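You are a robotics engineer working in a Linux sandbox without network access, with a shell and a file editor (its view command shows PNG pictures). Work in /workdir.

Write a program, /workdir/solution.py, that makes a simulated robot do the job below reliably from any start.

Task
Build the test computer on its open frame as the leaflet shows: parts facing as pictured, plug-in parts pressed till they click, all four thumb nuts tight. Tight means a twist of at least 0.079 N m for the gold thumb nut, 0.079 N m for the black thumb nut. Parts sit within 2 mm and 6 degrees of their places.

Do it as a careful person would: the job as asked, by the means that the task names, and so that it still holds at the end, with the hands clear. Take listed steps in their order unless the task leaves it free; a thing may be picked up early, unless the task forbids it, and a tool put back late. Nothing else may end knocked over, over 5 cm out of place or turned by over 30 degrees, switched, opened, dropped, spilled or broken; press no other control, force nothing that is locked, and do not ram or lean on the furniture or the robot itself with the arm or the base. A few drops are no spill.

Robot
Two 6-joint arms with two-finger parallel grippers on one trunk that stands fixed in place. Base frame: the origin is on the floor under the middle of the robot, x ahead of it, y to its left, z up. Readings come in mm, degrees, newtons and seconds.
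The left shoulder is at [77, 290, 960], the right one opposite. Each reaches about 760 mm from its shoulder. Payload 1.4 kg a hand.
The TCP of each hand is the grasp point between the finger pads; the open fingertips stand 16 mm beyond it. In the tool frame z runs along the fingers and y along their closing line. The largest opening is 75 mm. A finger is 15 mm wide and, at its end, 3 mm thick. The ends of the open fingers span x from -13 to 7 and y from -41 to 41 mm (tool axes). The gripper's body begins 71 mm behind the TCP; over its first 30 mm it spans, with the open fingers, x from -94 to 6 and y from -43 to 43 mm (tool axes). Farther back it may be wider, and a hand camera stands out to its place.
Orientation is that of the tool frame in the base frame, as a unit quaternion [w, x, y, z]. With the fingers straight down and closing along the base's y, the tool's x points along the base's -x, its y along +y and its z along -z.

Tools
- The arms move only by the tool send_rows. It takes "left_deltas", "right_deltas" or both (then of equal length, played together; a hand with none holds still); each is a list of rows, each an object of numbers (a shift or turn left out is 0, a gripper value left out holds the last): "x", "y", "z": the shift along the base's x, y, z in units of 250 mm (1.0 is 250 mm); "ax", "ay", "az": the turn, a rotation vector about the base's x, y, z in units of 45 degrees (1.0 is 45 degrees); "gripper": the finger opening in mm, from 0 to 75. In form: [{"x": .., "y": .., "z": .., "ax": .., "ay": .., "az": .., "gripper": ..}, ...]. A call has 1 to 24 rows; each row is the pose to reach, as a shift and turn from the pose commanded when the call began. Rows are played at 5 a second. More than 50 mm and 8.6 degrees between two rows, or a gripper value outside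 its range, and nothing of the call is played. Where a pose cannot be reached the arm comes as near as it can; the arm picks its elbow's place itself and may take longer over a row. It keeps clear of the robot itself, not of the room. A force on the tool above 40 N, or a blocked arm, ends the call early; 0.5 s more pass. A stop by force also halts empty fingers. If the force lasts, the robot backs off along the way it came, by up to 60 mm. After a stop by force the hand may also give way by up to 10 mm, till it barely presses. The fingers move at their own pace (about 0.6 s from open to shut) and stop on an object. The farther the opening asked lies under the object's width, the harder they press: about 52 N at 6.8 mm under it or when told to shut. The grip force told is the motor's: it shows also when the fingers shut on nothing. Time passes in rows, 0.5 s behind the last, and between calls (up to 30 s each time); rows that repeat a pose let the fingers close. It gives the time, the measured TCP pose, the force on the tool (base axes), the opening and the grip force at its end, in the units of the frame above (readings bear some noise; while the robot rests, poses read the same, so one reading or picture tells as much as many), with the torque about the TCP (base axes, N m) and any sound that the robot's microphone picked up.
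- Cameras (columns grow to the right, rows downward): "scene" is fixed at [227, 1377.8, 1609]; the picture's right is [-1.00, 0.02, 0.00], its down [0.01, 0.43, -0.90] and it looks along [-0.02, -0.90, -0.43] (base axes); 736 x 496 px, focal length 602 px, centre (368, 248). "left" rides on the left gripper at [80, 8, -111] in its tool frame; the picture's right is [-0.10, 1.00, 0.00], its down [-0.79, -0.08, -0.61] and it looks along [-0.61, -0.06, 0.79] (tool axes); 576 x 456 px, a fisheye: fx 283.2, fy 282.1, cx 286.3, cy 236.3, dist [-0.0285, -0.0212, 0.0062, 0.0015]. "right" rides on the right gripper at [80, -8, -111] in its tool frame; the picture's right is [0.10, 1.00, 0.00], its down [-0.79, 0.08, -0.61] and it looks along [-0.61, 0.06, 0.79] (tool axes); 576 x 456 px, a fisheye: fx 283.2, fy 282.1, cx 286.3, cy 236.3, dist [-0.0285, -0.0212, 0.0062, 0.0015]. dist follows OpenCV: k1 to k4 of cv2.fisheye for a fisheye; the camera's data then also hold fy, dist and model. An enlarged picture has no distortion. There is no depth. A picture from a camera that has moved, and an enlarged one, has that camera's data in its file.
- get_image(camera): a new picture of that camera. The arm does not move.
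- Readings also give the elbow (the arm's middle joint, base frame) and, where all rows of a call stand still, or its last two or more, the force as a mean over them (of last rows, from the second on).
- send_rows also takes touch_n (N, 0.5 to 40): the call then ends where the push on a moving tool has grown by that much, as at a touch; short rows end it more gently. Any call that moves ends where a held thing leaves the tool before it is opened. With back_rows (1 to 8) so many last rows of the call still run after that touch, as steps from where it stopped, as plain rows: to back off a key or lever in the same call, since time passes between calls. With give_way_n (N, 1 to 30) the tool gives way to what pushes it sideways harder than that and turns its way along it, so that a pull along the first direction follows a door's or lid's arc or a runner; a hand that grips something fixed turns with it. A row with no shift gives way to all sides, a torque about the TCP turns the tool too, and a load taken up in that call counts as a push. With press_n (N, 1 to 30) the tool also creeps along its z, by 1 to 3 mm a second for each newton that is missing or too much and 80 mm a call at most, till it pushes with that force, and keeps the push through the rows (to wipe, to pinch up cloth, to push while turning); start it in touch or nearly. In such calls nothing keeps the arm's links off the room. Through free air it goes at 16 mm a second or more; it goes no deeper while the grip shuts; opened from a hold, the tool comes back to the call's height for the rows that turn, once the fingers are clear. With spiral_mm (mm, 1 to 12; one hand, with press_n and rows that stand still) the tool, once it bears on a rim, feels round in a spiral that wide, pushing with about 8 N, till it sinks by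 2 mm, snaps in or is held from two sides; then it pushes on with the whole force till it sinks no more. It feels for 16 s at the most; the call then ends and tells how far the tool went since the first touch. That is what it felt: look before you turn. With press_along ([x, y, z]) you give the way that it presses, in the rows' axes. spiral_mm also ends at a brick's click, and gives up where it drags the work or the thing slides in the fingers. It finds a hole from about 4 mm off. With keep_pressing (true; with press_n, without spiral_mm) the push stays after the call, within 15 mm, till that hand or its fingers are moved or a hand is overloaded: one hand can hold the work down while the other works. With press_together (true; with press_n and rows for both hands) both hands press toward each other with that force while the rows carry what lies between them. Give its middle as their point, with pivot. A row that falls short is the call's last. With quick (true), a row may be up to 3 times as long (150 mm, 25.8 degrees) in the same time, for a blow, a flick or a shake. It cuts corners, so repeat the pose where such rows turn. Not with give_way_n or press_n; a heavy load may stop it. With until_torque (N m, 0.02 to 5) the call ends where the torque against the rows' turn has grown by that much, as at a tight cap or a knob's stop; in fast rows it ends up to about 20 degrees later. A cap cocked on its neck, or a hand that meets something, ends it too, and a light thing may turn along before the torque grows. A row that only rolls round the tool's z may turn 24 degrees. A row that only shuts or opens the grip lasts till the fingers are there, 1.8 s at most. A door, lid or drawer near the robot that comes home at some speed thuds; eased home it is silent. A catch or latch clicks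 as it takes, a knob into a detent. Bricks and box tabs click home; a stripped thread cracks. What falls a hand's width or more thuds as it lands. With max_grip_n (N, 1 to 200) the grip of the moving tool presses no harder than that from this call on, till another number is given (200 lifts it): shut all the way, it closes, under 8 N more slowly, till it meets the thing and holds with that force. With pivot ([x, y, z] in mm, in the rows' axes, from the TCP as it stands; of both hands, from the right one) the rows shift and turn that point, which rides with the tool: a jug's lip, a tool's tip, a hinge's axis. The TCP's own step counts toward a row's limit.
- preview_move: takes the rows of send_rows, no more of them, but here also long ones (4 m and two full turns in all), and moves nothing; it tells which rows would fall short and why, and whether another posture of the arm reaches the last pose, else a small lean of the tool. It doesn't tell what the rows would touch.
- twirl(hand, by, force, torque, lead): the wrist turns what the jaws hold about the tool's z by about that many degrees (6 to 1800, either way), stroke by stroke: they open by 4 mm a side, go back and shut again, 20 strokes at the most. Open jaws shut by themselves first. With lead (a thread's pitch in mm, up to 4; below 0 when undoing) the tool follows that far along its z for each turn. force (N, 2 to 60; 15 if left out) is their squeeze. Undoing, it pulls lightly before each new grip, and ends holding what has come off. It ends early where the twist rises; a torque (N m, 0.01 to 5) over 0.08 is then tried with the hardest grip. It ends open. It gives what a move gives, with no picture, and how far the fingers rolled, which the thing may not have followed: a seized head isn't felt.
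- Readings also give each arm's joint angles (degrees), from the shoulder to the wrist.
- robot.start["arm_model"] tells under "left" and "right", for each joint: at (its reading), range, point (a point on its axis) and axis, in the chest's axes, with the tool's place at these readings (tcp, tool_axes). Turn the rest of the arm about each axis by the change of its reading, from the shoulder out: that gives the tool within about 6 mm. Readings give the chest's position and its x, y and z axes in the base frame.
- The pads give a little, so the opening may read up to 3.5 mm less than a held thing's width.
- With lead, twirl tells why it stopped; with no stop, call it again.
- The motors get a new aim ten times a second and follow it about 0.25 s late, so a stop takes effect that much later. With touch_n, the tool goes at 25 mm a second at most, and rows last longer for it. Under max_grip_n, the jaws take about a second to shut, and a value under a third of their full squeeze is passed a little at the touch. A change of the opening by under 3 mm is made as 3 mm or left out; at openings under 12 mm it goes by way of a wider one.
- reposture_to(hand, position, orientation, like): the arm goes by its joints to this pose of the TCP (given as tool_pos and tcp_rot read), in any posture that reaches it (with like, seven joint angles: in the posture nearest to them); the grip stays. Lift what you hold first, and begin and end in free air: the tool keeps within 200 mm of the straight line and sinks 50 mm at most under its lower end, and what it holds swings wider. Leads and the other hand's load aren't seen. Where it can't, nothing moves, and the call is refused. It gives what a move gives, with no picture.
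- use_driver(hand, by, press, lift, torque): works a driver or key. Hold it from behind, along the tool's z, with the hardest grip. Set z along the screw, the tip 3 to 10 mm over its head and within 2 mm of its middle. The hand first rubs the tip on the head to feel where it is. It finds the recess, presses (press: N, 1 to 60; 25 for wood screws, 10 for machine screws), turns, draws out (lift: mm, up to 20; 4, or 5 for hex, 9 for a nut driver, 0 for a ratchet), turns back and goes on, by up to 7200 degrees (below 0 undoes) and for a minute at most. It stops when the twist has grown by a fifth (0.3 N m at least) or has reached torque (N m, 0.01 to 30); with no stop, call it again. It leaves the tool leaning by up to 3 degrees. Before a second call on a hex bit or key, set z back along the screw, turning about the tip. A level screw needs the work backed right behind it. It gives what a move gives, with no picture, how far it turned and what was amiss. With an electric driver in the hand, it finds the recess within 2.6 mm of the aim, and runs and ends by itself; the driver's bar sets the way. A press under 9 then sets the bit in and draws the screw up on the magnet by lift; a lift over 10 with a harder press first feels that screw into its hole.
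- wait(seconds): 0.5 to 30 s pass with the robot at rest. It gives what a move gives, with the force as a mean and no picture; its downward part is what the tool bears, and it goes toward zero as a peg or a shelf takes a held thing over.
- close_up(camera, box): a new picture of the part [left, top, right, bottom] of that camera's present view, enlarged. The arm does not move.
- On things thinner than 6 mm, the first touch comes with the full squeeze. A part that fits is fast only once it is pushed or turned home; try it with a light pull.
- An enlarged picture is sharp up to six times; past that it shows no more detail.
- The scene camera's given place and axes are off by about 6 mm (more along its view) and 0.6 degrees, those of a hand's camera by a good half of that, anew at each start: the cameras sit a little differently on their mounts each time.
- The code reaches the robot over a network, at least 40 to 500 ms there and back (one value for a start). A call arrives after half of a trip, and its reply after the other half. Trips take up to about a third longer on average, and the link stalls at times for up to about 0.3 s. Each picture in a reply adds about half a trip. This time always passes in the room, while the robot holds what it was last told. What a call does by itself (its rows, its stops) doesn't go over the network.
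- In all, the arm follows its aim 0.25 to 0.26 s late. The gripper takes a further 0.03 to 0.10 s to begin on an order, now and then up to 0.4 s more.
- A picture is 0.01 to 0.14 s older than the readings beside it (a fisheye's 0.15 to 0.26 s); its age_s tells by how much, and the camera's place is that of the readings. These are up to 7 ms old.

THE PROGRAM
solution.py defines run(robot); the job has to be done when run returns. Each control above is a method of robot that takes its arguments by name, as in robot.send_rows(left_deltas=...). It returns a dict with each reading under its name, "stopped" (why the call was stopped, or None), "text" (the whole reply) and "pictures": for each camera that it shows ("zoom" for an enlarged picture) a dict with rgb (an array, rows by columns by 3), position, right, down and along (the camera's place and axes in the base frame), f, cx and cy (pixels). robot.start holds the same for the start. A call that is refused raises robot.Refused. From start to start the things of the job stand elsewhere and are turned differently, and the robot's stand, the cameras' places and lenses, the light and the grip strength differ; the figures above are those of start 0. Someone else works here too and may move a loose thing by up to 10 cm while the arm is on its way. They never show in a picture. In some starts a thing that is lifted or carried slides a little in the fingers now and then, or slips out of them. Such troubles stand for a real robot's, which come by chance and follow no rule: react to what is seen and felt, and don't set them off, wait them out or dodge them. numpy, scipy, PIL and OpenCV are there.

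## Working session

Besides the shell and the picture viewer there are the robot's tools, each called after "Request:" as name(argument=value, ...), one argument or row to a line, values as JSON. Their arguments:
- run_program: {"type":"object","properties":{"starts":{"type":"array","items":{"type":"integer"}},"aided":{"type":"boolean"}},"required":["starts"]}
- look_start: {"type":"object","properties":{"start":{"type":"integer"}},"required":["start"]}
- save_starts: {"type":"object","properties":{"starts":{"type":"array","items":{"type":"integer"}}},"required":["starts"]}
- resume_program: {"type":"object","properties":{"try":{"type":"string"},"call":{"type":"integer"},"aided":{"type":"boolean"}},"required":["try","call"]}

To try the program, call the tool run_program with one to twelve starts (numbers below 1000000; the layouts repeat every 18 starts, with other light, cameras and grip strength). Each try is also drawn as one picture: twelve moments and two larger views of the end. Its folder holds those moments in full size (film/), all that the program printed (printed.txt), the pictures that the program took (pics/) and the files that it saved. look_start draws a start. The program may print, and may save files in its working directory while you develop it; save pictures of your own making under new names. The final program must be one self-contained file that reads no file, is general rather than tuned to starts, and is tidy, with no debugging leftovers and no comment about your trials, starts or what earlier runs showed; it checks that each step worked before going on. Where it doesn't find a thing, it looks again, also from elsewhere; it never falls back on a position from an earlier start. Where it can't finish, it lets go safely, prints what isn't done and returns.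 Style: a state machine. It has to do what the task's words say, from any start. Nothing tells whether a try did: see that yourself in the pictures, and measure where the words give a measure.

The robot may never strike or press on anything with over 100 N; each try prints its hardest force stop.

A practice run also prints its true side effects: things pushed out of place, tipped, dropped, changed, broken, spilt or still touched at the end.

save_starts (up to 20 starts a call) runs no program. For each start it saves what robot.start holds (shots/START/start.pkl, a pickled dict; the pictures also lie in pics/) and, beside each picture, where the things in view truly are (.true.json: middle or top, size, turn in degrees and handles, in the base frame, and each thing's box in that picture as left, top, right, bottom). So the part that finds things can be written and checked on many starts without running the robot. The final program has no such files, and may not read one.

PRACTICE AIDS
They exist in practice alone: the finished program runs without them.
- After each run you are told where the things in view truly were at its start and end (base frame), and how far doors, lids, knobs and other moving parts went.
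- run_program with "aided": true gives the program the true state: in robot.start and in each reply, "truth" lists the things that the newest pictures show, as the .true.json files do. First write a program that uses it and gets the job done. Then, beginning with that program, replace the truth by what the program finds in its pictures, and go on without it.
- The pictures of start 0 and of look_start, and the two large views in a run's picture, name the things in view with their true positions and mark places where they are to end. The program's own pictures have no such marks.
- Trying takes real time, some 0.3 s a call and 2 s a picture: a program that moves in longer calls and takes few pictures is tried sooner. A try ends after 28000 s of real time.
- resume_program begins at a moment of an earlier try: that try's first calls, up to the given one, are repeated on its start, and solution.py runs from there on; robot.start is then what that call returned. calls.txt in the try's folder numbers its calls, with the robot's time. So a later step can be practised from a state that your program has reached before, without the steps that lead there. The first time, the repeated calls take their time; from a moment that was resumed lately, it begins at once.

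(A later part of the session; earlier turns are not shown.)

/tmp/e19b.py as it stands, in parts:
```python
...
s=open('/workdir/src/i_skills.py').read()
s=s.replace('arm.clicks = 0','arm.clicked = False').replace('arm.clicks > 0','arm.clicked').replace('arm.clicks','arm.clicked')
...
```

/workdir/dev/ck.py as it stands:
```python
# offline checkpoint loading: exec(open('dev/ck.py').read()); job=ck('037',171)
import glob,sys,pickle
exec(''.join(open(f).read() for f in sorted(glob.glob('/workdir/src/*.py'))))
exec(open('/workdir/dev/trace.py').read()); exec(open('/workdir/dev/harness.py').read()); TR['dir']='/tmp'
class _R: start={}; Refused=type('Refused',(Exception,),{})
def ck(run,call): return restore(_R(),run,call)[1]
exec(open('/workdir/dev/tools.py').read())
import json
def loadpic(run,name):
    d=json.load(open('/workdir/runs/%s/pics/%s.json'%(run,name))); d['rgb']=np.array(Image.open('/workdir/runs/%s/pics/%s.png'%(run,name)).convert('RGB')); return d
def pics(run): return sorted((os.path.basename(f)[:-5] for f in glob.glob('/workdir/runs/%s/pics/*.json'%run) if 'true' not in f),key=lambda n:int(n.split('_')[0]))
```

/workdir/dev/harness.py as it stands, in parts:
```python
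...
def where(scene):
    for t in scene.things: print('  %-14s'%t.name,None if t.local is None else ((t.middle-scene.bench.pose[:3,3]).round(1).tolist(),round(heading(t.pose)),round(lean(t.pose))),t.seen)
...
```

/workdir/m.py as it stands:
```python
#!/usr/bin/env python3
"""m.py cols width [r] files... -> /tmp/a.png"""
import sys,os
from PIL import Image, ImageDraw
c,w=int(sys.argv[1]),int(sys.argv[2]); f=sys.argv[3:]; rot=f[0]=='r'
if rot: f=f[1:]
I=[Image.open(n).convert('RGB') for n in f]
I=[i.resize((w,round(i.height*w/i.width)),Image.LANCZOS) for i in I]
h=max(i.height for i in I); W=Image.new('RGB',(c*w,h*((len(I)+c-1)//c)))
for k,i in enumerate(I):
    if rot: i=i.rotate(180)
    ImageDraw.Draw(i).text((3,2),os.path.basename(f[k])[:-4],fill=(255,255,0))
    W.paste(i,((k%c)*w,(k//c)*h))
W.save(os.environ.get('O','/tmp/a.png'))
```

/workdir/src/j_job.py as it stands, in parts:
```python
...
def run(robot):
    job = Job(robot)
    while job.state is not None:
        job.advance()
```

```bash
cd /workdir; grep -v "^guess\|^   cand" runs/067_start137/printed.txt | cut -c1-150 | sed -n 1,150p
```

```text
cwd /workdir/runs/067_start137
== checkpoint 0 survey None t=0 real=0
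001 meas fingers       BAD q0.26 s0.71 c0.10 n355 su1.9 tw[-0.2  2.1  5.9 -0.1 -0.2 -0.1] @[ 399.8  431.9 1005.5]
002 meas tray          BAD q0.23 s0.21 c0.25 n513 su4.3 tw[-1.4 41.1 57.5  5.  -2.3 -0.6] @[558.8 894.3 799.8]
003 meas tray          BAD q0.30 s0.57 c0.15 n508 su3.4 tw[ 43.3 -46.4   7.9  -0.1  -3.   -0.8] @[521.3 246.4 750.7]
004 meas fingers       BAD q0.17 s0.58 c0.05 n354 su1.7 tw[ 0.9  1.7  5.6 -0.1 -0.2 -0. ] @[ 399.4  153.1 1005.4]
005 meas tray          BAD q0.14 s0.11 c0.18 n433 su2.0 tw[54.7 26.5 -0.7 -1.7 -1.5 -0.7] @[1065.1  675.1  740.7]
006 meas tray          BAD q0.15 s0.10 c0.22 n500 su2.3 tw[-4.4 44.8 10.7  0.8 -0.1  0.7] @[629.1 694.4 750.8]
007 meas tray          BAD q0.22 s0.56 c0.09 n521 su3.3 tw[ 49.6 -31.3   2.5  -2.9  -2.1  -0.9] @[521.7 229.6 744.5]
008 meas fingers       BAD q0.23 s0.63 c0.09 n355 su1.9 tw[-0.5  2.5  5.7 -0.1 -0.2 -0. ] @[502.3 131.6 996.6]
009 meas tray          BAD q0.17 s0.14 c0.19 n473 su2.3 tw[ 7.3 21.1 20.8 -1.8 -3.9 -0.6] @[931.6 642.7 764.5]
010 meas fingers       BAD q0.23 s0.70 c0.08 n355 su1.9 tw[-0.8  2.4  5.8 -0.1 -0.2 -0. ] @[515.5 382.  992.6]
011 meas tray          BAD q0.14 s0.10 c0.18 n411 su1.6 tw[39.4 23.  -6.  -1.5 -0.8  0.8] @[1123.3  847.5  734.8]
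012 meas tray          BAD q0.16 s0.12 c0.22 n507 su2.2 tw[-17.6  20.7  18.4   0.6  -1.9   3.7] @[689.7 836.1 760.2]
013 meas tray          BAD q0.06 s0.06 c0.07 n505 su3.8 tw[-69.1  19.8  14.9  -0.5   2.5   1.5] @[404.2 324.9 752.5]
014 meas fingers       ok  q0.80 s0.83 c0.77 n326 su0.6 tw[-1.4 -0.5 -0.2 -0.1 -0.1  0. ] @[ 396.6 -430.4  998.9]
015 meas tray          BAD q0.47 s0.43 c0.51 n491 su4.4 tw[-57.3  65.7   0.6   0.3   0.8   1.2] @[496.9 299.4 739.9]
016 meas tray          BAD q0.00 s0.00 c0.00 n0 su4.9 tw[-20.1 -56.  -47.5  -3.5   4.4   1.4] @[ 696.1 -220.4  688.4]
017 meas fingers       ok  q0.80 s0.81 c0.78 n328 su0.2 tw[-0.1 -0.  -0.1  0.  -0.1  0. ] @[ 399.1 -150.3  999.4]
018 meas tray          ok  q0.69 s0.72 c0.66 n465 su2.0 tw[12.3 21.3  0.3  0.6  3.2  2.5] @[480.4 247.3 737.4]
019 meas card          ok  q0.63 s0.69 c0.57 n599 su1.7 tw[ 0.6 -2.  -0.7 -0.   0.7  0.1] @[ 524.7 -403.1  743.3]
020 meas memory        ok  q0.72 s0.76 c0.68 n327 su3.0 tw[ 0.3 -1.7 -2.9  0.7  1.3  0.1] @[ 357.3 -275.3  741.1]
021 meas memory        ok  q0.73 s0.73 c0.74 n348 su2.5 tw[ 0.6 -0.9 -2.2  0.5  2.3  0.1] @[ 400.2 -274.5  741.8]
022 meas drive         ok  q0.69 s0.63 c0.75 n291 su1.2 tw[ 0.3 -0.4  0.8 -0.3  0.2 -0. ] @[ 504.7 -337.4  744.8]
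023 meas fan           ok  q0.79 s0.79 c0.79 n404 su1.6 tw[-0.1  0.3  1.7 -0.3  0.8 -0.4] @[ 461.3 -243.4  785.7]
024 meas power module  ok  q0.60 s0.50 c0.72 n589 su1.4 tw[-1.1 -0.5  0.5 -0.3  0.1  0. ] @[ 378.2 -391.6  744.5]
025 iden frame         ok  q0.78 s0.81 c0.75 n585 su3.6 tw[ 15.9  14.4   0.4  -0.4   0.2 -29.3] @[514.2 -40.1 740.4]
026 iden heat sink     ok  q0.71 s0.72 c0.71 n348 su3.7 tw[  4.4  -0.5  -1.9  -0.3   0.1 -34.5] @[ 658.7 -146.   738.1]
027 iden button        ok  q0.59 s0.61 c0.57 n216 su0.5 tw[-0.3 -0.7  0.4 -0.  -0.   0.5] @[ 306.8 -152.7  748.4]
028 iden gold nut      ok  q0.64 s0.72 c0.57 n191 su2.6 tw[-1.2 -4.8  3.5 -0.1  0.1 -0.4] @[366.5 -63.3 743.5]
hole gold nut 14.85 1.0041257 0.94
029 iden gold nut      ok  q0.63 s0.67 c0.59 n213 su2.5 tw[ 0.2 -4.6  3.7 -0.1  0.1 -0.8] @[324.3 -70.9 743.7]
hole gold nut 14.85 1.003357 0.95
030 iden black nut     BAD q0.31 s0.23 c0.43 n210 su2.8 tw[-2.6  0.2 -1.  -0.   0.  21.1] @[283.6 -91.6 745.7]
031 iden black nut     BAD q0.32 s0.23 c0.43 n211 su2.9 tw[-2.6 -0.5 -0.2  0.   0.  21.3] @[283.6 -92.4 746.5]
032 meas cooler        BAD q0.21 s0.16 c0.26 n597 su2.8 tw[ -5.  -10.6  -0.6  -0.7   0.3  -0.2] @[ 569.3 -255.1  743.4]
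033 iden cooler        ok  q0.69 s0.67 c0.70 n373 su1.5 tw[ 7.1 -1.2 -5.2 -5.8  3.2  3.7] @[ 667.6 -339.8  806.6]
034 iden black nut     BAD q0.31 s0.20 c0.47 n146 su1.6 tw[ 0.6 -2.1  2.9  0.1  0.   1.2] @[587.5  60.3 752.7]
035 iden black nut     BAD q0.17 s0.05 c0.52 n131 su0.2 tw[ 0.3  0.1 -0.2 -0.   0.  -0.9] @[ 515.6 -131.2  751. ]
036 iden black nut     BAD q0.18 s0.08 c0.38 n152 su1.6 tw[ 1.  -1.6  1.5  0.1  0.  -0.6] @[597.3 -92.5 752.1]
037 iden black nut     BAD q0.31 s0.21 c0.46 n136 su1.5 tw[ 0.4 -2.   3.   0.1 -0.   1.3] @[587.3  60.3 752.7]
038 iden black nut     BAD q0.14 s0.04 c0.52 n168 su0.3 tw[ 0.2  0.3 -0.2 -0.  -0.   2.5] @[ 513. -133.  751.]
039 iden black nut     BAD q0.17 s0.08 c0.38 n153 su1.4 tw[ 0.8 -1.4  1.3  0.1  0.  -0.9] @[597.1 -92.3 751.9]
040 iden black nut     BAD q0.32 s0.26 c0.39 n126 su1.5 tw[-2.1 -1.3 -0.3 -0.   0.  -3.5] @[582.1  58.8 749.4]
041 iden black nut     BAD q0.28 s0.24 c0.32 n183 su1.1 tw[-2.2 -1.2  3.6  0.1 -0.   9.3] @[ 586.5 -268.5  754.3]
042 iden black nut     BAD q0.32 s0.26 c0.39 n129 su1.6 tw[-1.4  0.6 -1.6 -0.1  0.1 -4.7] @[582.8  60.7 748.1]
043 iden black nut     BAD q0.28 s0.25 c0.32 n189 su1.3 tw[-3.3 -2.   5.5  0.1 -0.1  9.7] @[ 585.4 -269.3  756.1]
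== checkpoint 78 search None t=84 real=280
044 meas fingers       BAD q0.11 s0.66 c0.02 n421 su1.9 tw[ 1.8  2.   5.6 -0.  -0.2 -0.1] @[382.3 297.  951.4]
== checkpoint 82 search None t=98 real=289
045 meas button        ok  q0.64 s0.73 c0.56 n339 su1.6 tw[-4.7  4.9  3.9  0.6  0.5 -0.2] @[ 302.1 -147.7  752. ]
046 iden black nut     ok  q0.68 s0.65 c0.72 n186 su1.6 tw[-0.5 -0.9  6.6 -0.   0.1  0.8] @[ 319.5 -343.1  746.6]
hole black nut 14.85 0.9920241 1.0
047 iden black nut     BAD q0.28 s0.16 c0.51 n206 su2.4 tw[ 0.1 -4.1  2.5  0.   0.  -4.6] @[ 290.1 -199.9  749.1]
048 iden black nut     BAD q0.24 s0.17 c0.35 n84 su1.0 tw[ 0.1  1.7 -1.7 -0.  -0.   0.9] @[ 502.2 -162.6  744.9]
== checkpoint 90 search None t=104 real=312
049 meas fingers       BAD q0.20 s0.68 c0.06 n374 su1.8 tw[-2.1  2.4  5.4 -0.  -0.2 -0.1] @[602.9 213.3 939.3]
== checkpoint 94 search None t=116 real=321
050 iden black nut     BAD q0.25 s0.17 c0.38 n306 su0.8 tw[ 1.   0.5 -0.1 -0.  -0.   1.1] @[ 578.1 -159.3  750.9]
051 iden black nut     BAD q0.13 s0.04 c0.39 n300 su0.3 tw[ 0.1  0.5  0.  -0.   0.  -0.5] @[592.  -88.3 757.3]
== checkpoint 100 search None t=124 real=339
052 meas fingers       BAD q0.09 s0.65 c0.01 n410 su1.8 tw[ 2.4  0.4  5.6 -0.2 -0.1  0.1] @[373.3 141.6 949.9]
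== checkpoint 104 search None t=135 real=348
== checkpoint 110 search None t=143 real=361
053 meas fingers       BAD q0.23 s0.66 c0.08 n367 su1.9 tw[-1.1  3.1  5.4 -0.2 -0.2 -0. ] @[573.2  61.5 941.2]
== checkpoint 114 search None t=153 real=372
swinging [-0.01 -0.27  0.54 -0.31 -0.    0.16]
054 iden black nut     BAD q0.25 s0.16 c0.41 n274 su2.8 tw[-1.4 -0.   5.6  0.3 -0.2 -3. ] @[584.3  62.  755.5]
== checkpoint 122 search None t=162 real=392
055 meas fingers       BAD q0.15 s0.71 c0.03 n345 su1.8 tw[-1.   1.9  5.7  0.1 -0.2  0. ] @[402.9 395.3 947.3]
== checkpoint 126 search None t=172 real=403
056 iden black nut     BAD q0.28 s0.25 c0.32 n43 su5.2 tw[ 7.7 -3.1 -1.  -0.   0.1 12.4] @[ 603.8 -291.7  749.6]
== checkpoint 132 search None t=179 real=416
057 meas fingers       BAD q0.15 s0.63 c0.03 n367 su1.8 tw[-2.7  1.6  5.3 -0.1 -0.2 -0. ] @[601.5 392.6 940. ]
== checkpoint 136 search None t=188 real=426
058 iden black nut     BAD q0.00 s0.00 c0.00 n45 su0.0 tw[-0.  0.  0. -0. -0.  0.] @[ 608.8 -390.1  744. ]
== checkpoint 142 arrange None t=196 real=441
choose gold nut pick right 1.86 26.9 [-0. -0. -1.] [324.54 -69.62 740.03]
== checkpoint 142 pick gold nut t=196 real=443
059 meas gold nut      ok  q0.66 s0.61 c0.70 n334 su1.0 tw[ 1.6  1.5  1.9  0.2  0.2 -0.8] @[326.2 -68.1 742. ]
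hole gold nut 14.85 1.0073186 0.91
060 meas gold nut      ok  q0.57 s0.56 c0.59 n414 su1.2 tw[ 0.5 -0.2  1.1  0.2  0.3 -0.3] @[325.3 -69.9 741.1]
close_on miss [ 1.77 -2.12  2.58]
close_on miss [ 1.3  -1.44  2.08]
close_on miss [0.23 0.06 1.07]
gripped 12.5 13.5
== checkpoint 153 arrange gold nut t=223 real=472
choose gold nut deliver right 0.34 26.9 [ 0. -0. -1.] [ 420.   -470.    740.02]
== checkpoint 153 deliver gold nut t=223 real=473
== checkpoint 153 put_down gold nut t=223 real=473
061 meas gold nut      ok  q0.55 s0.62 c0.48 n332 su0.4 tw[ 0.  -0.4 -0.3  0.5 -0.2 -0. ] @[ 420.8 -470.5  762.2]
== checkpoint 161 arrange gold nut t=246 real=505
choose gold nut pick right 1.89 26.9 [-0. -0. -1.] [367.28 -62.07 740.03]
== checkpoint 161 pick gold nut t=246 real=507
062 meas gold nut      ok  q0.65 s0.59 c0.72 n358 su0.9 tw[ 2.  -0.9  1.2 -0.2 -0.  -0.2] @[369.3 -63.  741.3]
hole gold nut 14.85 0.99269617 0.91
063 meas gold nut      ok  q0.45 s0.46 c0.44 n433 su0.5 tw[ 0.5 -0.7  1.1 -0.1  0.  -0.1] @[368.  -62.8 741.1]
close_on miss [1.06 2.71 1.11]
close_on miss [-0.05 -1.57 -1.02]
gripped 12.5 13.5
== checkpoint 172 arrange gold nut t=272 real=535
choose gold nut deliver right 0.32 26.9 [-0.01  0.   -1.  ] [ 380.   -500.    740.02]
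== checkpoint 172 deliver gold nut t=272 real=537
== checkpoint 172 put_down gold nut t=272 real=537
064 meas gold nut      ok  q0.54 s0.63 c0.46 n317 su0.4 tw[-0.1 -0.4  0.2  0.1  0.  -0. ] @[ 381.2 -499.4  762.5]
== checkpoint 181 arrange gold nut t=298 real=573
choose button pick right 7.95 29.4 [-0. -0. -1.] [ 306.98 -152.72  748.02]
== checkpoint 181 pick button t=298 real=574
065 meas button        ok  q0.75 s0.79 c0.70 n524 su0.3 tw[ 0.  -0.2 -0.2 -0.1  0.2  0.2] @[ 307.  -153.   747.9]
066 meas button        ok  q0.54 s0.55 c0.53 n571 su0.8 tw[ 0.  -0.5 -0.1 -0.   0.2 -0.1] @[ 307.1 -153.3  748. ]
close_on miss [-0.29 -0.56  0.13]
gripped 15.0 16.0
== checkpoint 190 arrange button t=316 real=595
choose button deliver right 6.93 29.4 [ 0.01 -0.   -1.  ] [ 499.45 -220.    752.  ]
== checkpoint 190 deliver button t=316 real=595
== checkpoint 190 put_down button t=316 real=595
067 meas button        ok  q0.48 s0.43 c0.52 n189 su0.1 tw[-0.  -0.  -0.1  0.   0.1 -0. ] @[ 499.9 -218.8  775.5]
== checkpoint 199 arrange button t=340 real=627
pull (89.54268576470197, 0.63907424913876) right [-56.29  32.5    0.  ] [ 70.75 -53.81  30.11]
== checkpoint 199 draw button t=340 real=628
swinging [ 0.02  0.38 -0.75  0.5  -0.01  0.11]
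068 meas frame         ok  q0.84 s0.81 c0.87 n349 su1.5 tw[ 3.5  3.   3.5  0.6 -0.3 -0.1] @[518.2 -37.  743.5]
swinging [ 0.03  0.26 -0.54  0.41 -0.01  0.17]
069 meas frame         ok  q0.80 s0.78 c0.82 n377 su1.3 tw[ 0.   0.2 -0.2  0.   0.3 -0. ] @[514.6 -40.  739.9]
close_on miss [ 1.5  -0.21  0.71]
gripped 8.0 8.5
drawn [-56.29  32.5    0.  ] [-56.98  32.49   1.93] (65.62224013176399, 0.4301846733350765) [ 8.2 -4.1 -6.3] 8.0
070 meas frame         ok  q0.82 s0.83 c0.80 n458 su1.1 tw[ 0.6 -4.6  0.5  0.2 -0.   1.6] @[464.7 -11.1 740.6]
== checkpoint 215 arrange button t=369 real=665
pull (34.2941186545138, 0.394908297918885) right [-33.81  -9.06   0.  ] [-78.  -58.   29.1]
== checkpoint 215 draw button t=369 real=666
071 meas frame         ok  q0.78 s0.75 c0.81 n491 su0.8 tw[ 0.7  0.9  0.6  0.   0.  -0.1] @[465.  -10.6 740.7]
072 meas frame         ok  q0.75 s0.72 c0.77 n286 su2.0 tw[-1.6  2.  -0.4  0.  -0.   0.2] @[463.1  -9.  739.7]
close_on miss [-2.43 -0.59 -0.87]
close_on miss [-0.78  0.93 -0.76]
gripped 8.0 8.5
drawn [-33.81  -9.06   0.  ] [-38.44 -10.66   0.86] (39.641399942487624, 1.4874193391572326) [ 9.7  3.1 -7.3] 8.0
073 meas frame         ok  q0.79 s0.80 c0.78 n682 su1.2 tw[-1.3  4.2  0.4  0.2  0.1  3. ] @[430.  -18.6 740.4]
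== checkpoint 229 arrange button t=399 real=705
choose mainboard pick left 5.84 40.7 [ 0.  0. -1.] [524.42 231.24 761.6 ]
== checkpoint 229 pick mainboard t=399 real=707
074 meas mainboard     BAD q0.21 s0.54 c0.08 n565 su2.1 tw[-12.1  -1.9   9.4  -1.5  -0.2  -0.6] @[512.4 229.  771. ]
== checkpoint 233 search mainboard t=411 real=720
075 meas fingers       BAD q0.14 s0.63 c0.03 n368 su1.9 tw[-1.6  1.3  5.8  0.1 -0.2 -0.1] @[517.7 227.  943.3]
076 iden mainboard     BAD q0.26 s0.56 c0.12 n572 su1.5 tw[-11.5   3.6   9.4  -2.1  -2.   -0.4] @[513.4 234.4 771. ]
077 iden mainboard     BAD q0.26 s0.56 c0.12 n554 su3.6 tw[17.9 -4.3 25.3 -1.9 -2.2 -0.1] @[513.4 234.3 770.9]
078 iden mainboard     BAD q0.31 s0.52 c0.18 n118 su4.4 tw[ 19.6  20.7 -32.6  15.8  18.3  -2.1] @[504.1 219.1 772.3]
079 iden mainboard     BAD q0.33 s0.72 c0.15 n10 su3.0 tw[ 10.2 -16.9  -0.   -0.   -1.  -16.7] @[487.5 230.  761.8]
== checkpoint 238 search mainboard t=420 real=748
080 meas fingers       BAD q0.12 s0.62 c0.02 n354 su1.9 tw[ 1.6  1.5  5.8 -0.3 -0.1 -0. ] @[519.4 224.7 941.9]
```

```bash
cd /workdir; R=runs/067_start137/pics; ls $R | grep png | sort -n | head -8; python3 - <<'EOF'
exec(open('/workdir/dev/ck.py').read())
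for c in (78,229):
    job=ck('067_start137',c); print([ (a.gain.round(2),a.oriented) for a in job.arms])
P=pics('067_start137')
l=[p for p in P if 'left' in p][:3]; r=[p for p in P if 'right' in p][:3]; print(l,r)
import subprocess
subprocess.run(['./m.py','3','500','r']+['runs/067_start137/pics/%s.png'%n for n in l+r])
EOF
```

```text
000_left.png
000_right.png
000_scene.png
005_left.png
006_zoom.png
007_left.png
008_zoom.png
009_zoom.png
[(array([0.8 , 0.93, 1.03]), False), (array([0.96, 0.91, 0.87]), True)]
[(array([0.82, 0.94, 1.05]), False), (array([0.96, 0.91, 0.87]), True)]
['000_left', '005_left', '007_left'] ['000_right', '036_right', '038_right']
```

View /tmp/a.png

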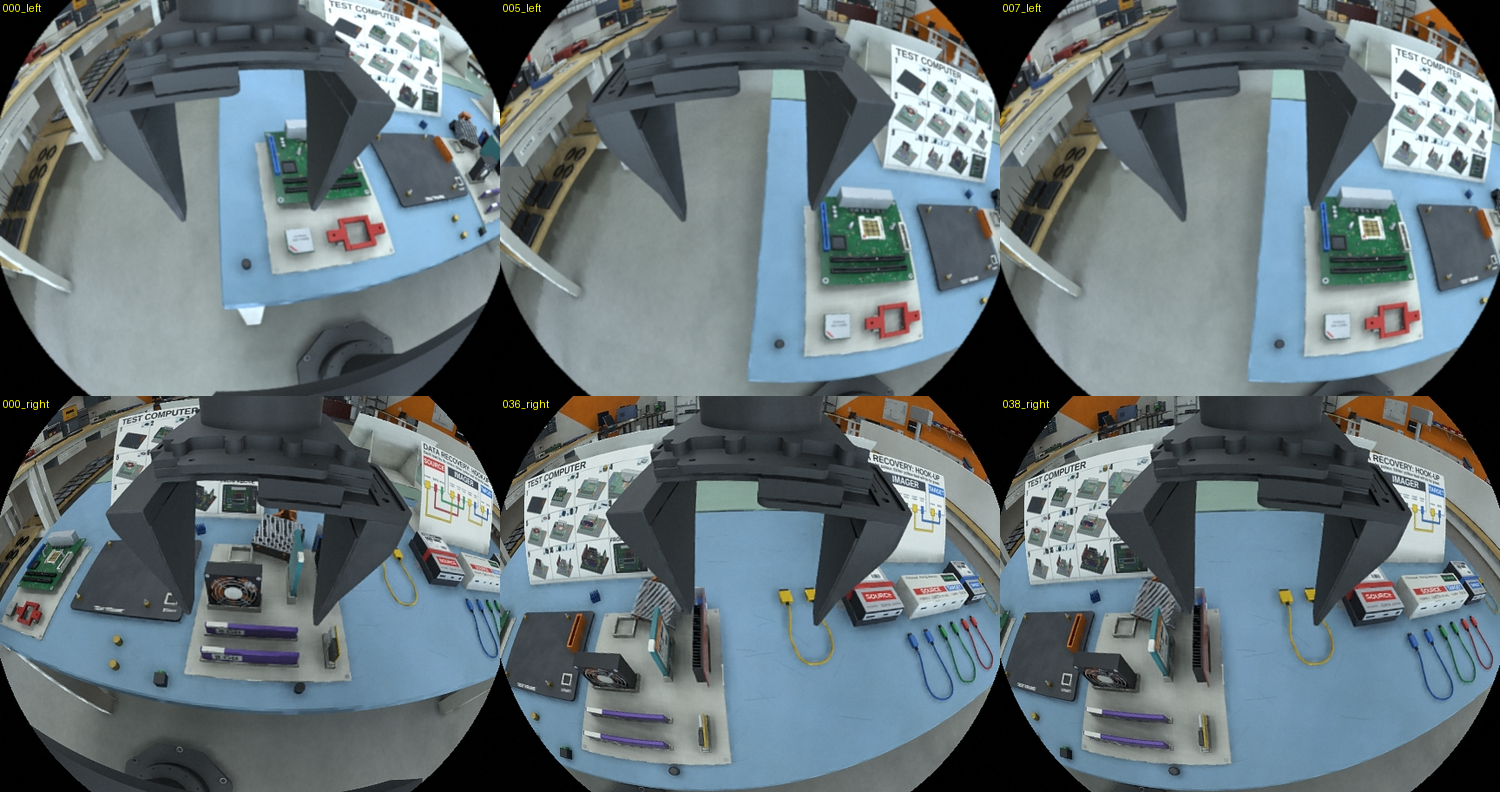

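```bash
cd /workdir; grep -n "cooler" runs/067_start130/printed.txt | grep -v "checkpoint\|Trouble" | cut -c1-150 | head -40; python3 - <<'EOF'
exec(open('/workdir/dev/ck.py').read())
for c in (87,):
    job=ck('067_start130',c); print([ (a.gain.round(2),a.oriented) for a in job.arms]); where(job.scene)
P=pics('067_start130')
l=[p for p in P if 'left' in p][1:3]; r=[p for p in P if 'right' in p]; print(l,r[:12])
import subprocess
subprocess.run(['./m.py','3','500','r']+['runs/067_start130/pics/%s.png'%n for n in l[:1]+r[1:10:2]])
EOF
```

```text
75:030 meas cooler        BAD q0.06 s0.03 c0.12 n422 su0.5 tw[ 0.3  0.3  0.4 -0.   0.1 -0.1] @[ 551.8 -180.2  744.3]
76:guess cooler 0.46 [ 524.63 -397.65  788.09]
77:guess cooler 0.8 [ 524.93 -387.11  777.75]
79:031 iden cooler        BAD q0.57 s0.56 c0.57 n293 su2.4 tw[ 8.2 -5.3 -7.6  6.5 -7.1  7.3] @[ 493.7 -400.4  809.4]
80:guess cooler 1.0 [ 533.04 -388.07  769.55]
81:guess cooler 1.07 [ 530.5  -389.09  772.32]
83:032 iden cooler        BAD q0.53 s0.49 c0.57 n315 su0.7 tw[ 0.8 -1.5  0.3  3.7 -1.6  4.2] @[ 491.9 -397.7  812.1]
84:guess cooler -0.14 [ 491.68 -386.19  829.85]
85:guess cooler 0.0 [ 338.66 -357.29  843.57]
86:guess cooler 0.97 [ 536.24 -394.07  772.06]
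87:guess cooler 1.06 [ 532.3  -396.19  776.75]
89:033 iden cooler        ok  q0.57 s0.60 c0.55 n480 su1.7 tw[ 4.2  0.7 -5.1  3.8 -9.  -0.7] @[ 496.9 -403.3  810.7]
652:choose cooler pick right 25.1 50.4 [ 0.81  0.4  -0.43] [ 498.56 -401.86  809.13]
654:197 meas cooler        BAD q0.30 s0.22 c0.42 n341 su1.3 tw[-1.4 -2.4 -3.5 -0.4  0.4 -0.2] @[ 497.5 -403.8  806. ]
656:guess cooler 0.84 [ 532.97 -396.46  771.99]
657:guess cooler 0.86 [ 531.94 -400.13  774.76]
659:198 iden cooler        ok  q0.64 s0.68 c0.60 n432 su5.5 tw[11.6 18.4  2.8  3.1 -0.6 36.9] @[ 496.2 -402.3  808.4]
660:choose cooler pick right 25.06 50.4 [ 0.8   0.4  -0.44] [ 496.01 -402.23  808.08]
662:199 meas cooler        BAD q0.37 s0.33 c0.41 n305 su1.3 tw[ 1.  -2.5 -1.4 -0.3 -0.3 -0.3] @[ 496.8 -404.3  806.5]
665:guess cooler 1.4 [ 533.87 -392.71  770.22]
666:guess cooler 1.38 [ 534.42 -395.25  768.98]
668:200 iden cooler        ok  q0.66 s0.71 c0.60 n438 su1.1 tw[-5.3  3.   1.8  2.9  0.4  2.6] @[ 495.5 -402.6  807.5]
669:choose cooler pick right 25.04 50.4 [ 0.8   0.4  -0.44] [ 495.37 -402.63  807.28]
671:201 meas cooler        BAD q0.37 s0.33 c0.42 n309 su1.2 tw[ 1.6 -1.4 -0.9 -0.  -0.4 -0.3] @[ 496.7 -403.8  806.1]
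674:guess cooler 0.46 [ 513.81 -379.85  815.1 ]
675:guess cooler 0.47 [ 498.18 -387.51  797.73]
677:202 iden cooler        BAD q0.35 s0.30 c0.42 n279 su1.3 tw[ 8.8 -0.3 -1.3  0.8 -0.9 -1.1] @[ 492.2 -390.6  833.9]
678:guess cooler 0.65 [ 529.49 -389.92  770.89]
679:guess cooler 0.65 [ 528.81 -388.84  773.45]
681:203 iden cooler        BAD q0.52 s0.56 c0.47 n409 su1.4 tw[ 4.2 -4.8 -4.2 -1.6 -4.7  1.2] @[ 493.7 -401.5  808.7]
685:guess cooler 1.2 [ 447.45 -362.61  879.11]
687:204 iden cooler        ok  q0.64 s0.73 c0.56 n179 su1.8 tw[ -2.9  -5.3   0.3   3.1  -0.7 -13.8] @[ 500.5 -403.7  804.9]
688:choose cooler pick right 25.2 50.4 [ 0.81  0.4  -0.42] [ 500.54 -403.75  804.89]
690:205 meas cooler        BAD q0.30 s0.22 c0.43 n314 su1.3 tw[-2.7 -1.   0.5 -0.4  0.1 -0.6] @[ 497.9 -404.1  805.6]
693:guess cooler 0.79 [ 534.45 -393.93  769.66]
694:guess cooler 0.82 [ 529.56 -396.1   774.81]
696:206 iden cooler        ok  q0.52 s0.56 c0.48 n484 su1.6 tw[ 4.9  1.7 -5.   4.1 -5.1  7.5] @[ 494.9 -402.1  808.9]
697:choose cooler pick right 25.08 50.4 [ 0.8   0.4  -0.44] [ 495.3  -402.27  809.54]
699:207 meas cooler        BAD q0.31 s0.23 c0.42 n323 su1.1 tw[ 1.5 -2.2 -3.2 -0.3  0.2 -0.2] @[ 497.  -404.1  806.5]
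702:guess cooler 0.66 [ 522.11 -397.05  773.56]
[(array([0.92, 0.97, 0.94]), True), (array([1.06, 1.12, 1.11]), True)]
  processor      ([-149.0, 59.4, 18.4], 0, 0) True
  contact frame  ([-142.6, -29.9, 19.3], -1, 0) True
  memory         ([-166.4, -504.8, 20.3], 0, 6) True
  memory         ([-125.3, -505.0, 20.3], 0, 0) True
  power module   ([-145.0, -621.5, 23.1], 0, 0) True
  drive          ([-19.8, -567.8, 54.3], 0, 0) True
  card           ([-0.4, -624.8, 42.6], 0, 1) True
  cooler         ([35.5, -690.4, 32.9], 2, 118) True
  fan            ([-180.1, -731.3, 13.2], 32, 90) True
  frame          ([-57.5, -273.0, 25.2], 1, 0) True
  heat sink      ([-190.3, -384.6, 8.9], -32, 0) True
  gold nut       ([106.6, -210.3, 7.4], -2, 0) True
  gold nut       ([-197.9, -133.5, 7.4], -1, 0) True
  button         ([107.6, -292.3, 8.0], 17, 90) True
  black nut      ([-204.7, -56.7, 7.4], 25, 0) True
  black nut      ([-214.8, -343.1, 7.4], 9, 0) True
['005_left', '007_left'] ['000_right', '046_right', '048_right', '050_right', '064_right', '066_right', '073_right', '074_right', '076_right', '077_right', '225_right', '250_right']
```

View /tmp/a.png

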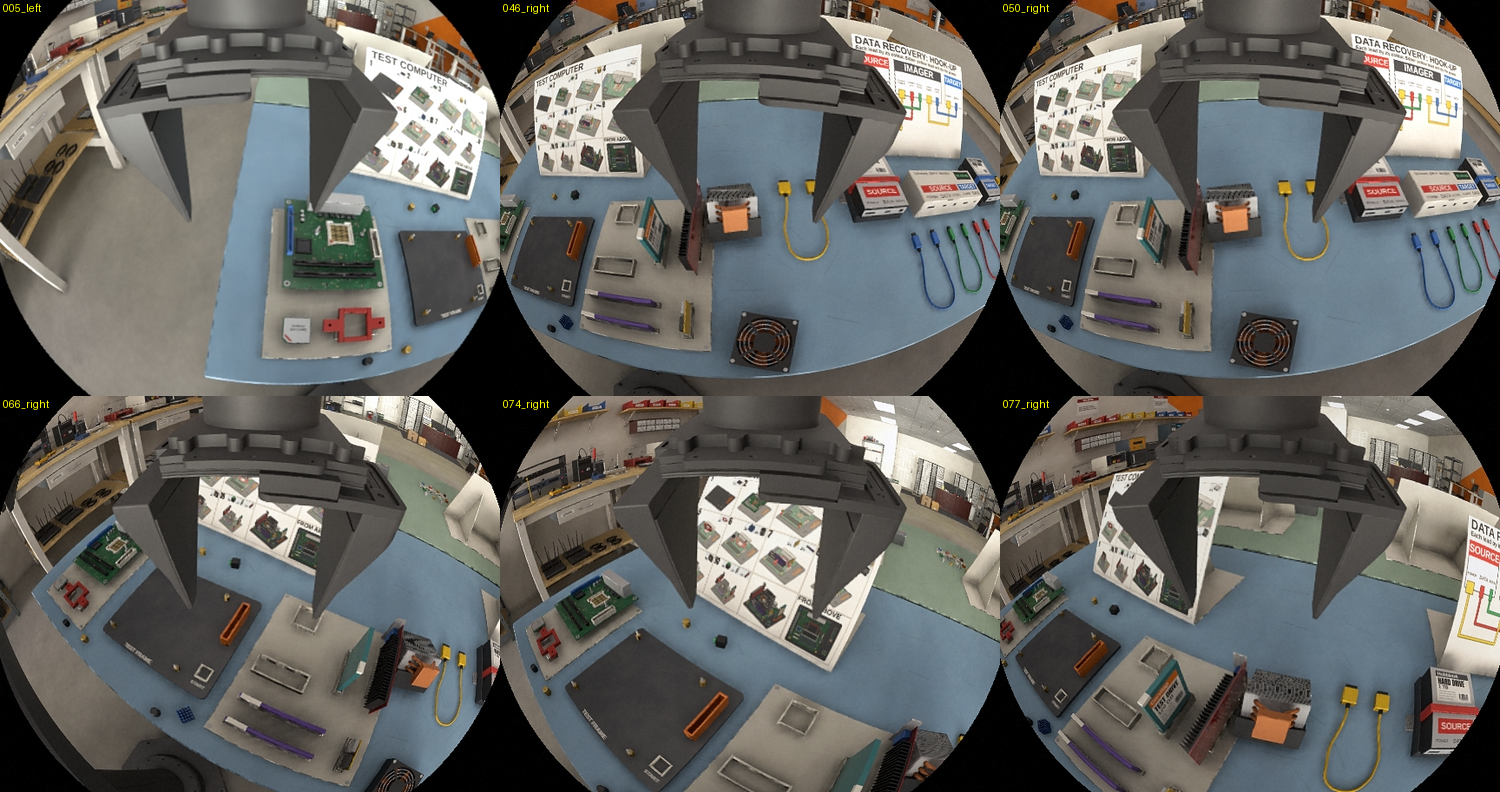

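```bash
cd /workdir; R=runs/067_start130; ./m.py 4 450 $R/m199.jpg $R/m200.jpg $R/m141.jpg $R/m143.jpg; grep -v "^guess\|^   cand" $R/printed.txt | awk '/checkpoint 137 accept/{p=1} p' | cut -c1-140 | head -75
```

```text
== checkpoint 137 accept gold nut t=285 real=618
choose gold nut pick left 8.64 26.9 [ 0.48 -0.15 -0.87] [608.02  84.12 740.02]
== checkpoint 137 pick gold nut t=285 real=618
swinging [-0.03  0.21 -0.47  0.31 -0.04 -0.06]
051 meas gold nut      BAD q0.00 s0.00 c0.01 n306 su0.0 tw[ 0.1  0.   0.1 -0.  -0.   0. ] @[608.1  84.1 740.1]
== checkpoint 141 search gold nut t=294 real=630
swinging [-0.02  0.23 -0.43  0.24  0.02 -0.11]
052 iden gold nut      ok  q0.74 s0.77 c0.70 n152 su0.5 tw[ 0.3 -0.2 -0.9 -2.4 -2.  -2.5] @[647.6  12.8 739.7]
hole gold nut 14.85 0.9990484 0.7
choose gold nut
== checkpoint 146 coax gold nut t=301 real=642
coax gold nut drag left -36.1 0.0 [-62.53  32.16   0.  ] [584.72  45.1  740.25]
== checkpoint 146 drag gold nut t=301 real=644
swinging [-0.03  0.31 -0.69  0.49  0.13 -0.14]
053 meas gold nut      ok  q0.70 s0.74 c0.67 n234 su0.9 tw[ 3.6 -0.9 -1.6 -0.4 -0.1  0.9] @[650.9  12.  738.6]
hole gold nut 14.85 1.0121182 0.87
dragged [-62.53  32.16   0.  ] [-76.9   34.06 -14.49] [ 2.2 -1.5  1.8]
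054 meas gold nut      BAD q0.41 s0.34 c0.49 n191 su4.4 tw[ 27.  -24.9   3.9  -0.2  -0.9  -1.2] @[611.8  20.2 744.1]
== checkpoint 160 search gold nut t=337 real=684
swinging [-0.03  0.29 -0.59  0.42 -0.15 -0.14]
055 iden gold nut      ok  q0.59 s0.57 c0.61 n173 su1.7 tw[ 3.1 -3.9 -5.9  9.3 -6.  -5.3] @[615.2  18.4 738.5]
hole gold nut 14.85 1.088742 0.49
choose gold nut pick left 28.35 18.9 [ 0.39 -0.49 -0.78] [613.92  20.17 742.17]
== checkpoint 166 pick gold nut t=346 real=704
056 meas gold nut*     ok  q0.41 s0.30 c0.57 n167 su2.0 tw[-2.8  2.3 -2.5 -2.1 -9.7  6.2] @[612.4  21.9 739.2]
057 iden gold nut      ok  q0.62 s0.61 c0.62 n242 su0.8 tw[ 3.5 -2.  -2.1  0.1  0.1 -1.2] @[623.9  21.8 744.5]
hole gold nut 14.85 0.9923453 0.78
choose gold nut
== checkpoint 170 coax gold nut t=358 real=719
coax gold nut drag left -38.59 0.0 [-30.93  21.14   0.  ] [592.24  43.4  746.63]
== checkpoint 170 drag gold nut t=358 real=721
058 meas gold nut      ok  q0.58 s0.50 c0.67 n306 su0.8 tw[ 0.9 -1.6 -0.1 -0.1 -0.1 -0.8] @[624.1  20.5 746.6]
059 iden gold nut      BAD q0.39 s0.27 c0.57 n301 su1.2 tw[ 0.2 -1.4 -0.6  0.1  0.1  1.1] @[617.2  20.1 739.4]
dragged [-30.93  21.14   0.  ] [-41.4   22.35 -13.86] [ 3.4 -2.2  0.8]
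060 meas gold nut      BAD q0.39 s0.27 c0.56 n280 su3.8 tw[ 16.4 -17.4   3.5  -0.2  -0.6  23.8] @[608.6  29.1 750.2]
== checkpoint 182 search gold nut t=388 real=758
== checkpoint 185 search gold nut t=395 real=765
061 iden gold nut      BAD q0.73 s0.73 c0.74 n107 su2.9 tw[ -0.1 -11.7   8.1   5.7 -19.7  -1.7] @[362.2 142.6 749.8]
== checkpoint 191 search gold nut t=400 real=780
swinging [ 0.01  0.29 -0.53  0.34 -0.08 -0.18]
062 iden gold nut      ok  q0.63 s0.65 c0.61 n278 su1.3 tw[-3.6  6.5  6.4  2.2 -2.9 -4.7] @[599.4  35.1 746.9]
hole gold nut 14.85 0.27243724 0.65
choose gold nut
== checkpoint 196 coax gold nut t=412 real=799
coax gold nut drag left -39.52 0.0 [-15.82  27.9    0.  ] [585.18  59.69 757.86]
== checkpoint 196 drag gold nut t=412 real=801
063 meas gold nut      ok  q0.52 s0.52 c0.52 n331 su1.9 tw[ 1.1 -5.5 -1.5 -1.4  0.9 -1.6] @[602.3  26.5 756.4]
hole gold nut 0.0 0.18529916 -0.87
064 iden gold nut      BAD q0.42 s0.33 c0.53 n311 su1.1 tw[ 0.6  0.6 -2.3  0.   0.2  7.2] @[611.3  31.  744.3]
dragged [-15.82  27.9    0.  ] [-25.91  36.34 -15.01] [ 1.8 -2.1  1.1]
065 meas gold nut      BAD q0.00 s0.00 c0.01 n279 su0.1 tw[ 0.  -0.7 -0.  -0.  -0.   0. ] @[585.2  59.  757.8]
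== checkpoint 208 search gold nut t=447 real=833
066 iden gold nut      ok  q0.64 s0.61 c0.66 n163 su0.7 tw[ 1.9  4.8 -4.1 -1.8  0.2  4. ] @[594.7  27.5 742.5]
choose gold nut pick right 23.56 18.9 [ 0.66  0.07 -0.75] [594.99  25.97 745.43]
== checkpoint 212 pick gold nut t=456 real=846
067 meas gold nut      BAD q0.00 s0.00 c0.00 n0 su0.0 tw[0. 0. 0. 0. 0. 0.] @[595.   26.  745.4]
068 iden gold nut      BAD q0.00 s0.00 c0.00 n0 su0.0 tw[0. 0. 0. 0. 0. 0.] @[586.2  25.6 740. ]
069 meas gold nut      BAD q0.00 s0.00 c0.00 n0 su0.0 tw[0. 0. 0. 0. 0. 0.] @[595.   26.  745.4]
close_on miss [-10.25   7.23  -8.05]
070 meas gold nut      BAD q0.00 s0.00 c0.00 n0 su0.0 tw[0. 0. 0. 0. 0. 0.] @[595.   26.  745.4]
close_on miss [-3.05  1.58 -5.63]
071 meas gold nut      BAD q0.00 s0.00 c0.00 n0 su0.0 tw[0. 0. 0. 0. 0. 0.] @[595.   26.  745.4]
close_on miss [-2.95  0.76 -5.4 ]
Trouble in 'pick': the fingers do not get round the gold nut
== checkpoint 225 recover gold nut t=485 real=875
== checkpoint 229 review gold nut t=491 real=879
swinging [ 0.    0.23 -0.46  0.28  0.06 -0.08]
072 meas button        ok  q0.66 s0.81 c0.53 n262 su1.1 tw[ 3.1 -1.4 -3.6  0.1  0.1  0.6] @[615.5  -9.  744.4]
073 meas gold nut      ok  q0.58 s0.55 c0.62 n206 su2.5 tw[ 3.6 -7.7  4.4 -1.  -2.7 -0.3] @[598.6  18.1 750.2]
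choose gold nut pick left 26.16 26.9 [ 0.48 -0.16 -0.86] [598.03  18.72 750.01]
== checkpoint 236 pick gold nut t=502 real=896
swinging [ 0.01  0.22 -0.41  0.27 -0.01 -0.11]
074 meas gold nut      ok  q0.52 s0.52 c0.52 n231 su1.2 tw[-0.1 -0.8 -1.9 -0.4 -0.5 -0.7] @[597.9  17.8 748.2]
hole gold nut 14.85 1.361255 0.8
075 iden gold nut      BAD q0.41 s0.36 c0.46 n222 su0.9 tw[-1.   0.4 -0.5  0.  -0.  -3.8] @[595.4  18.  739.6]
```

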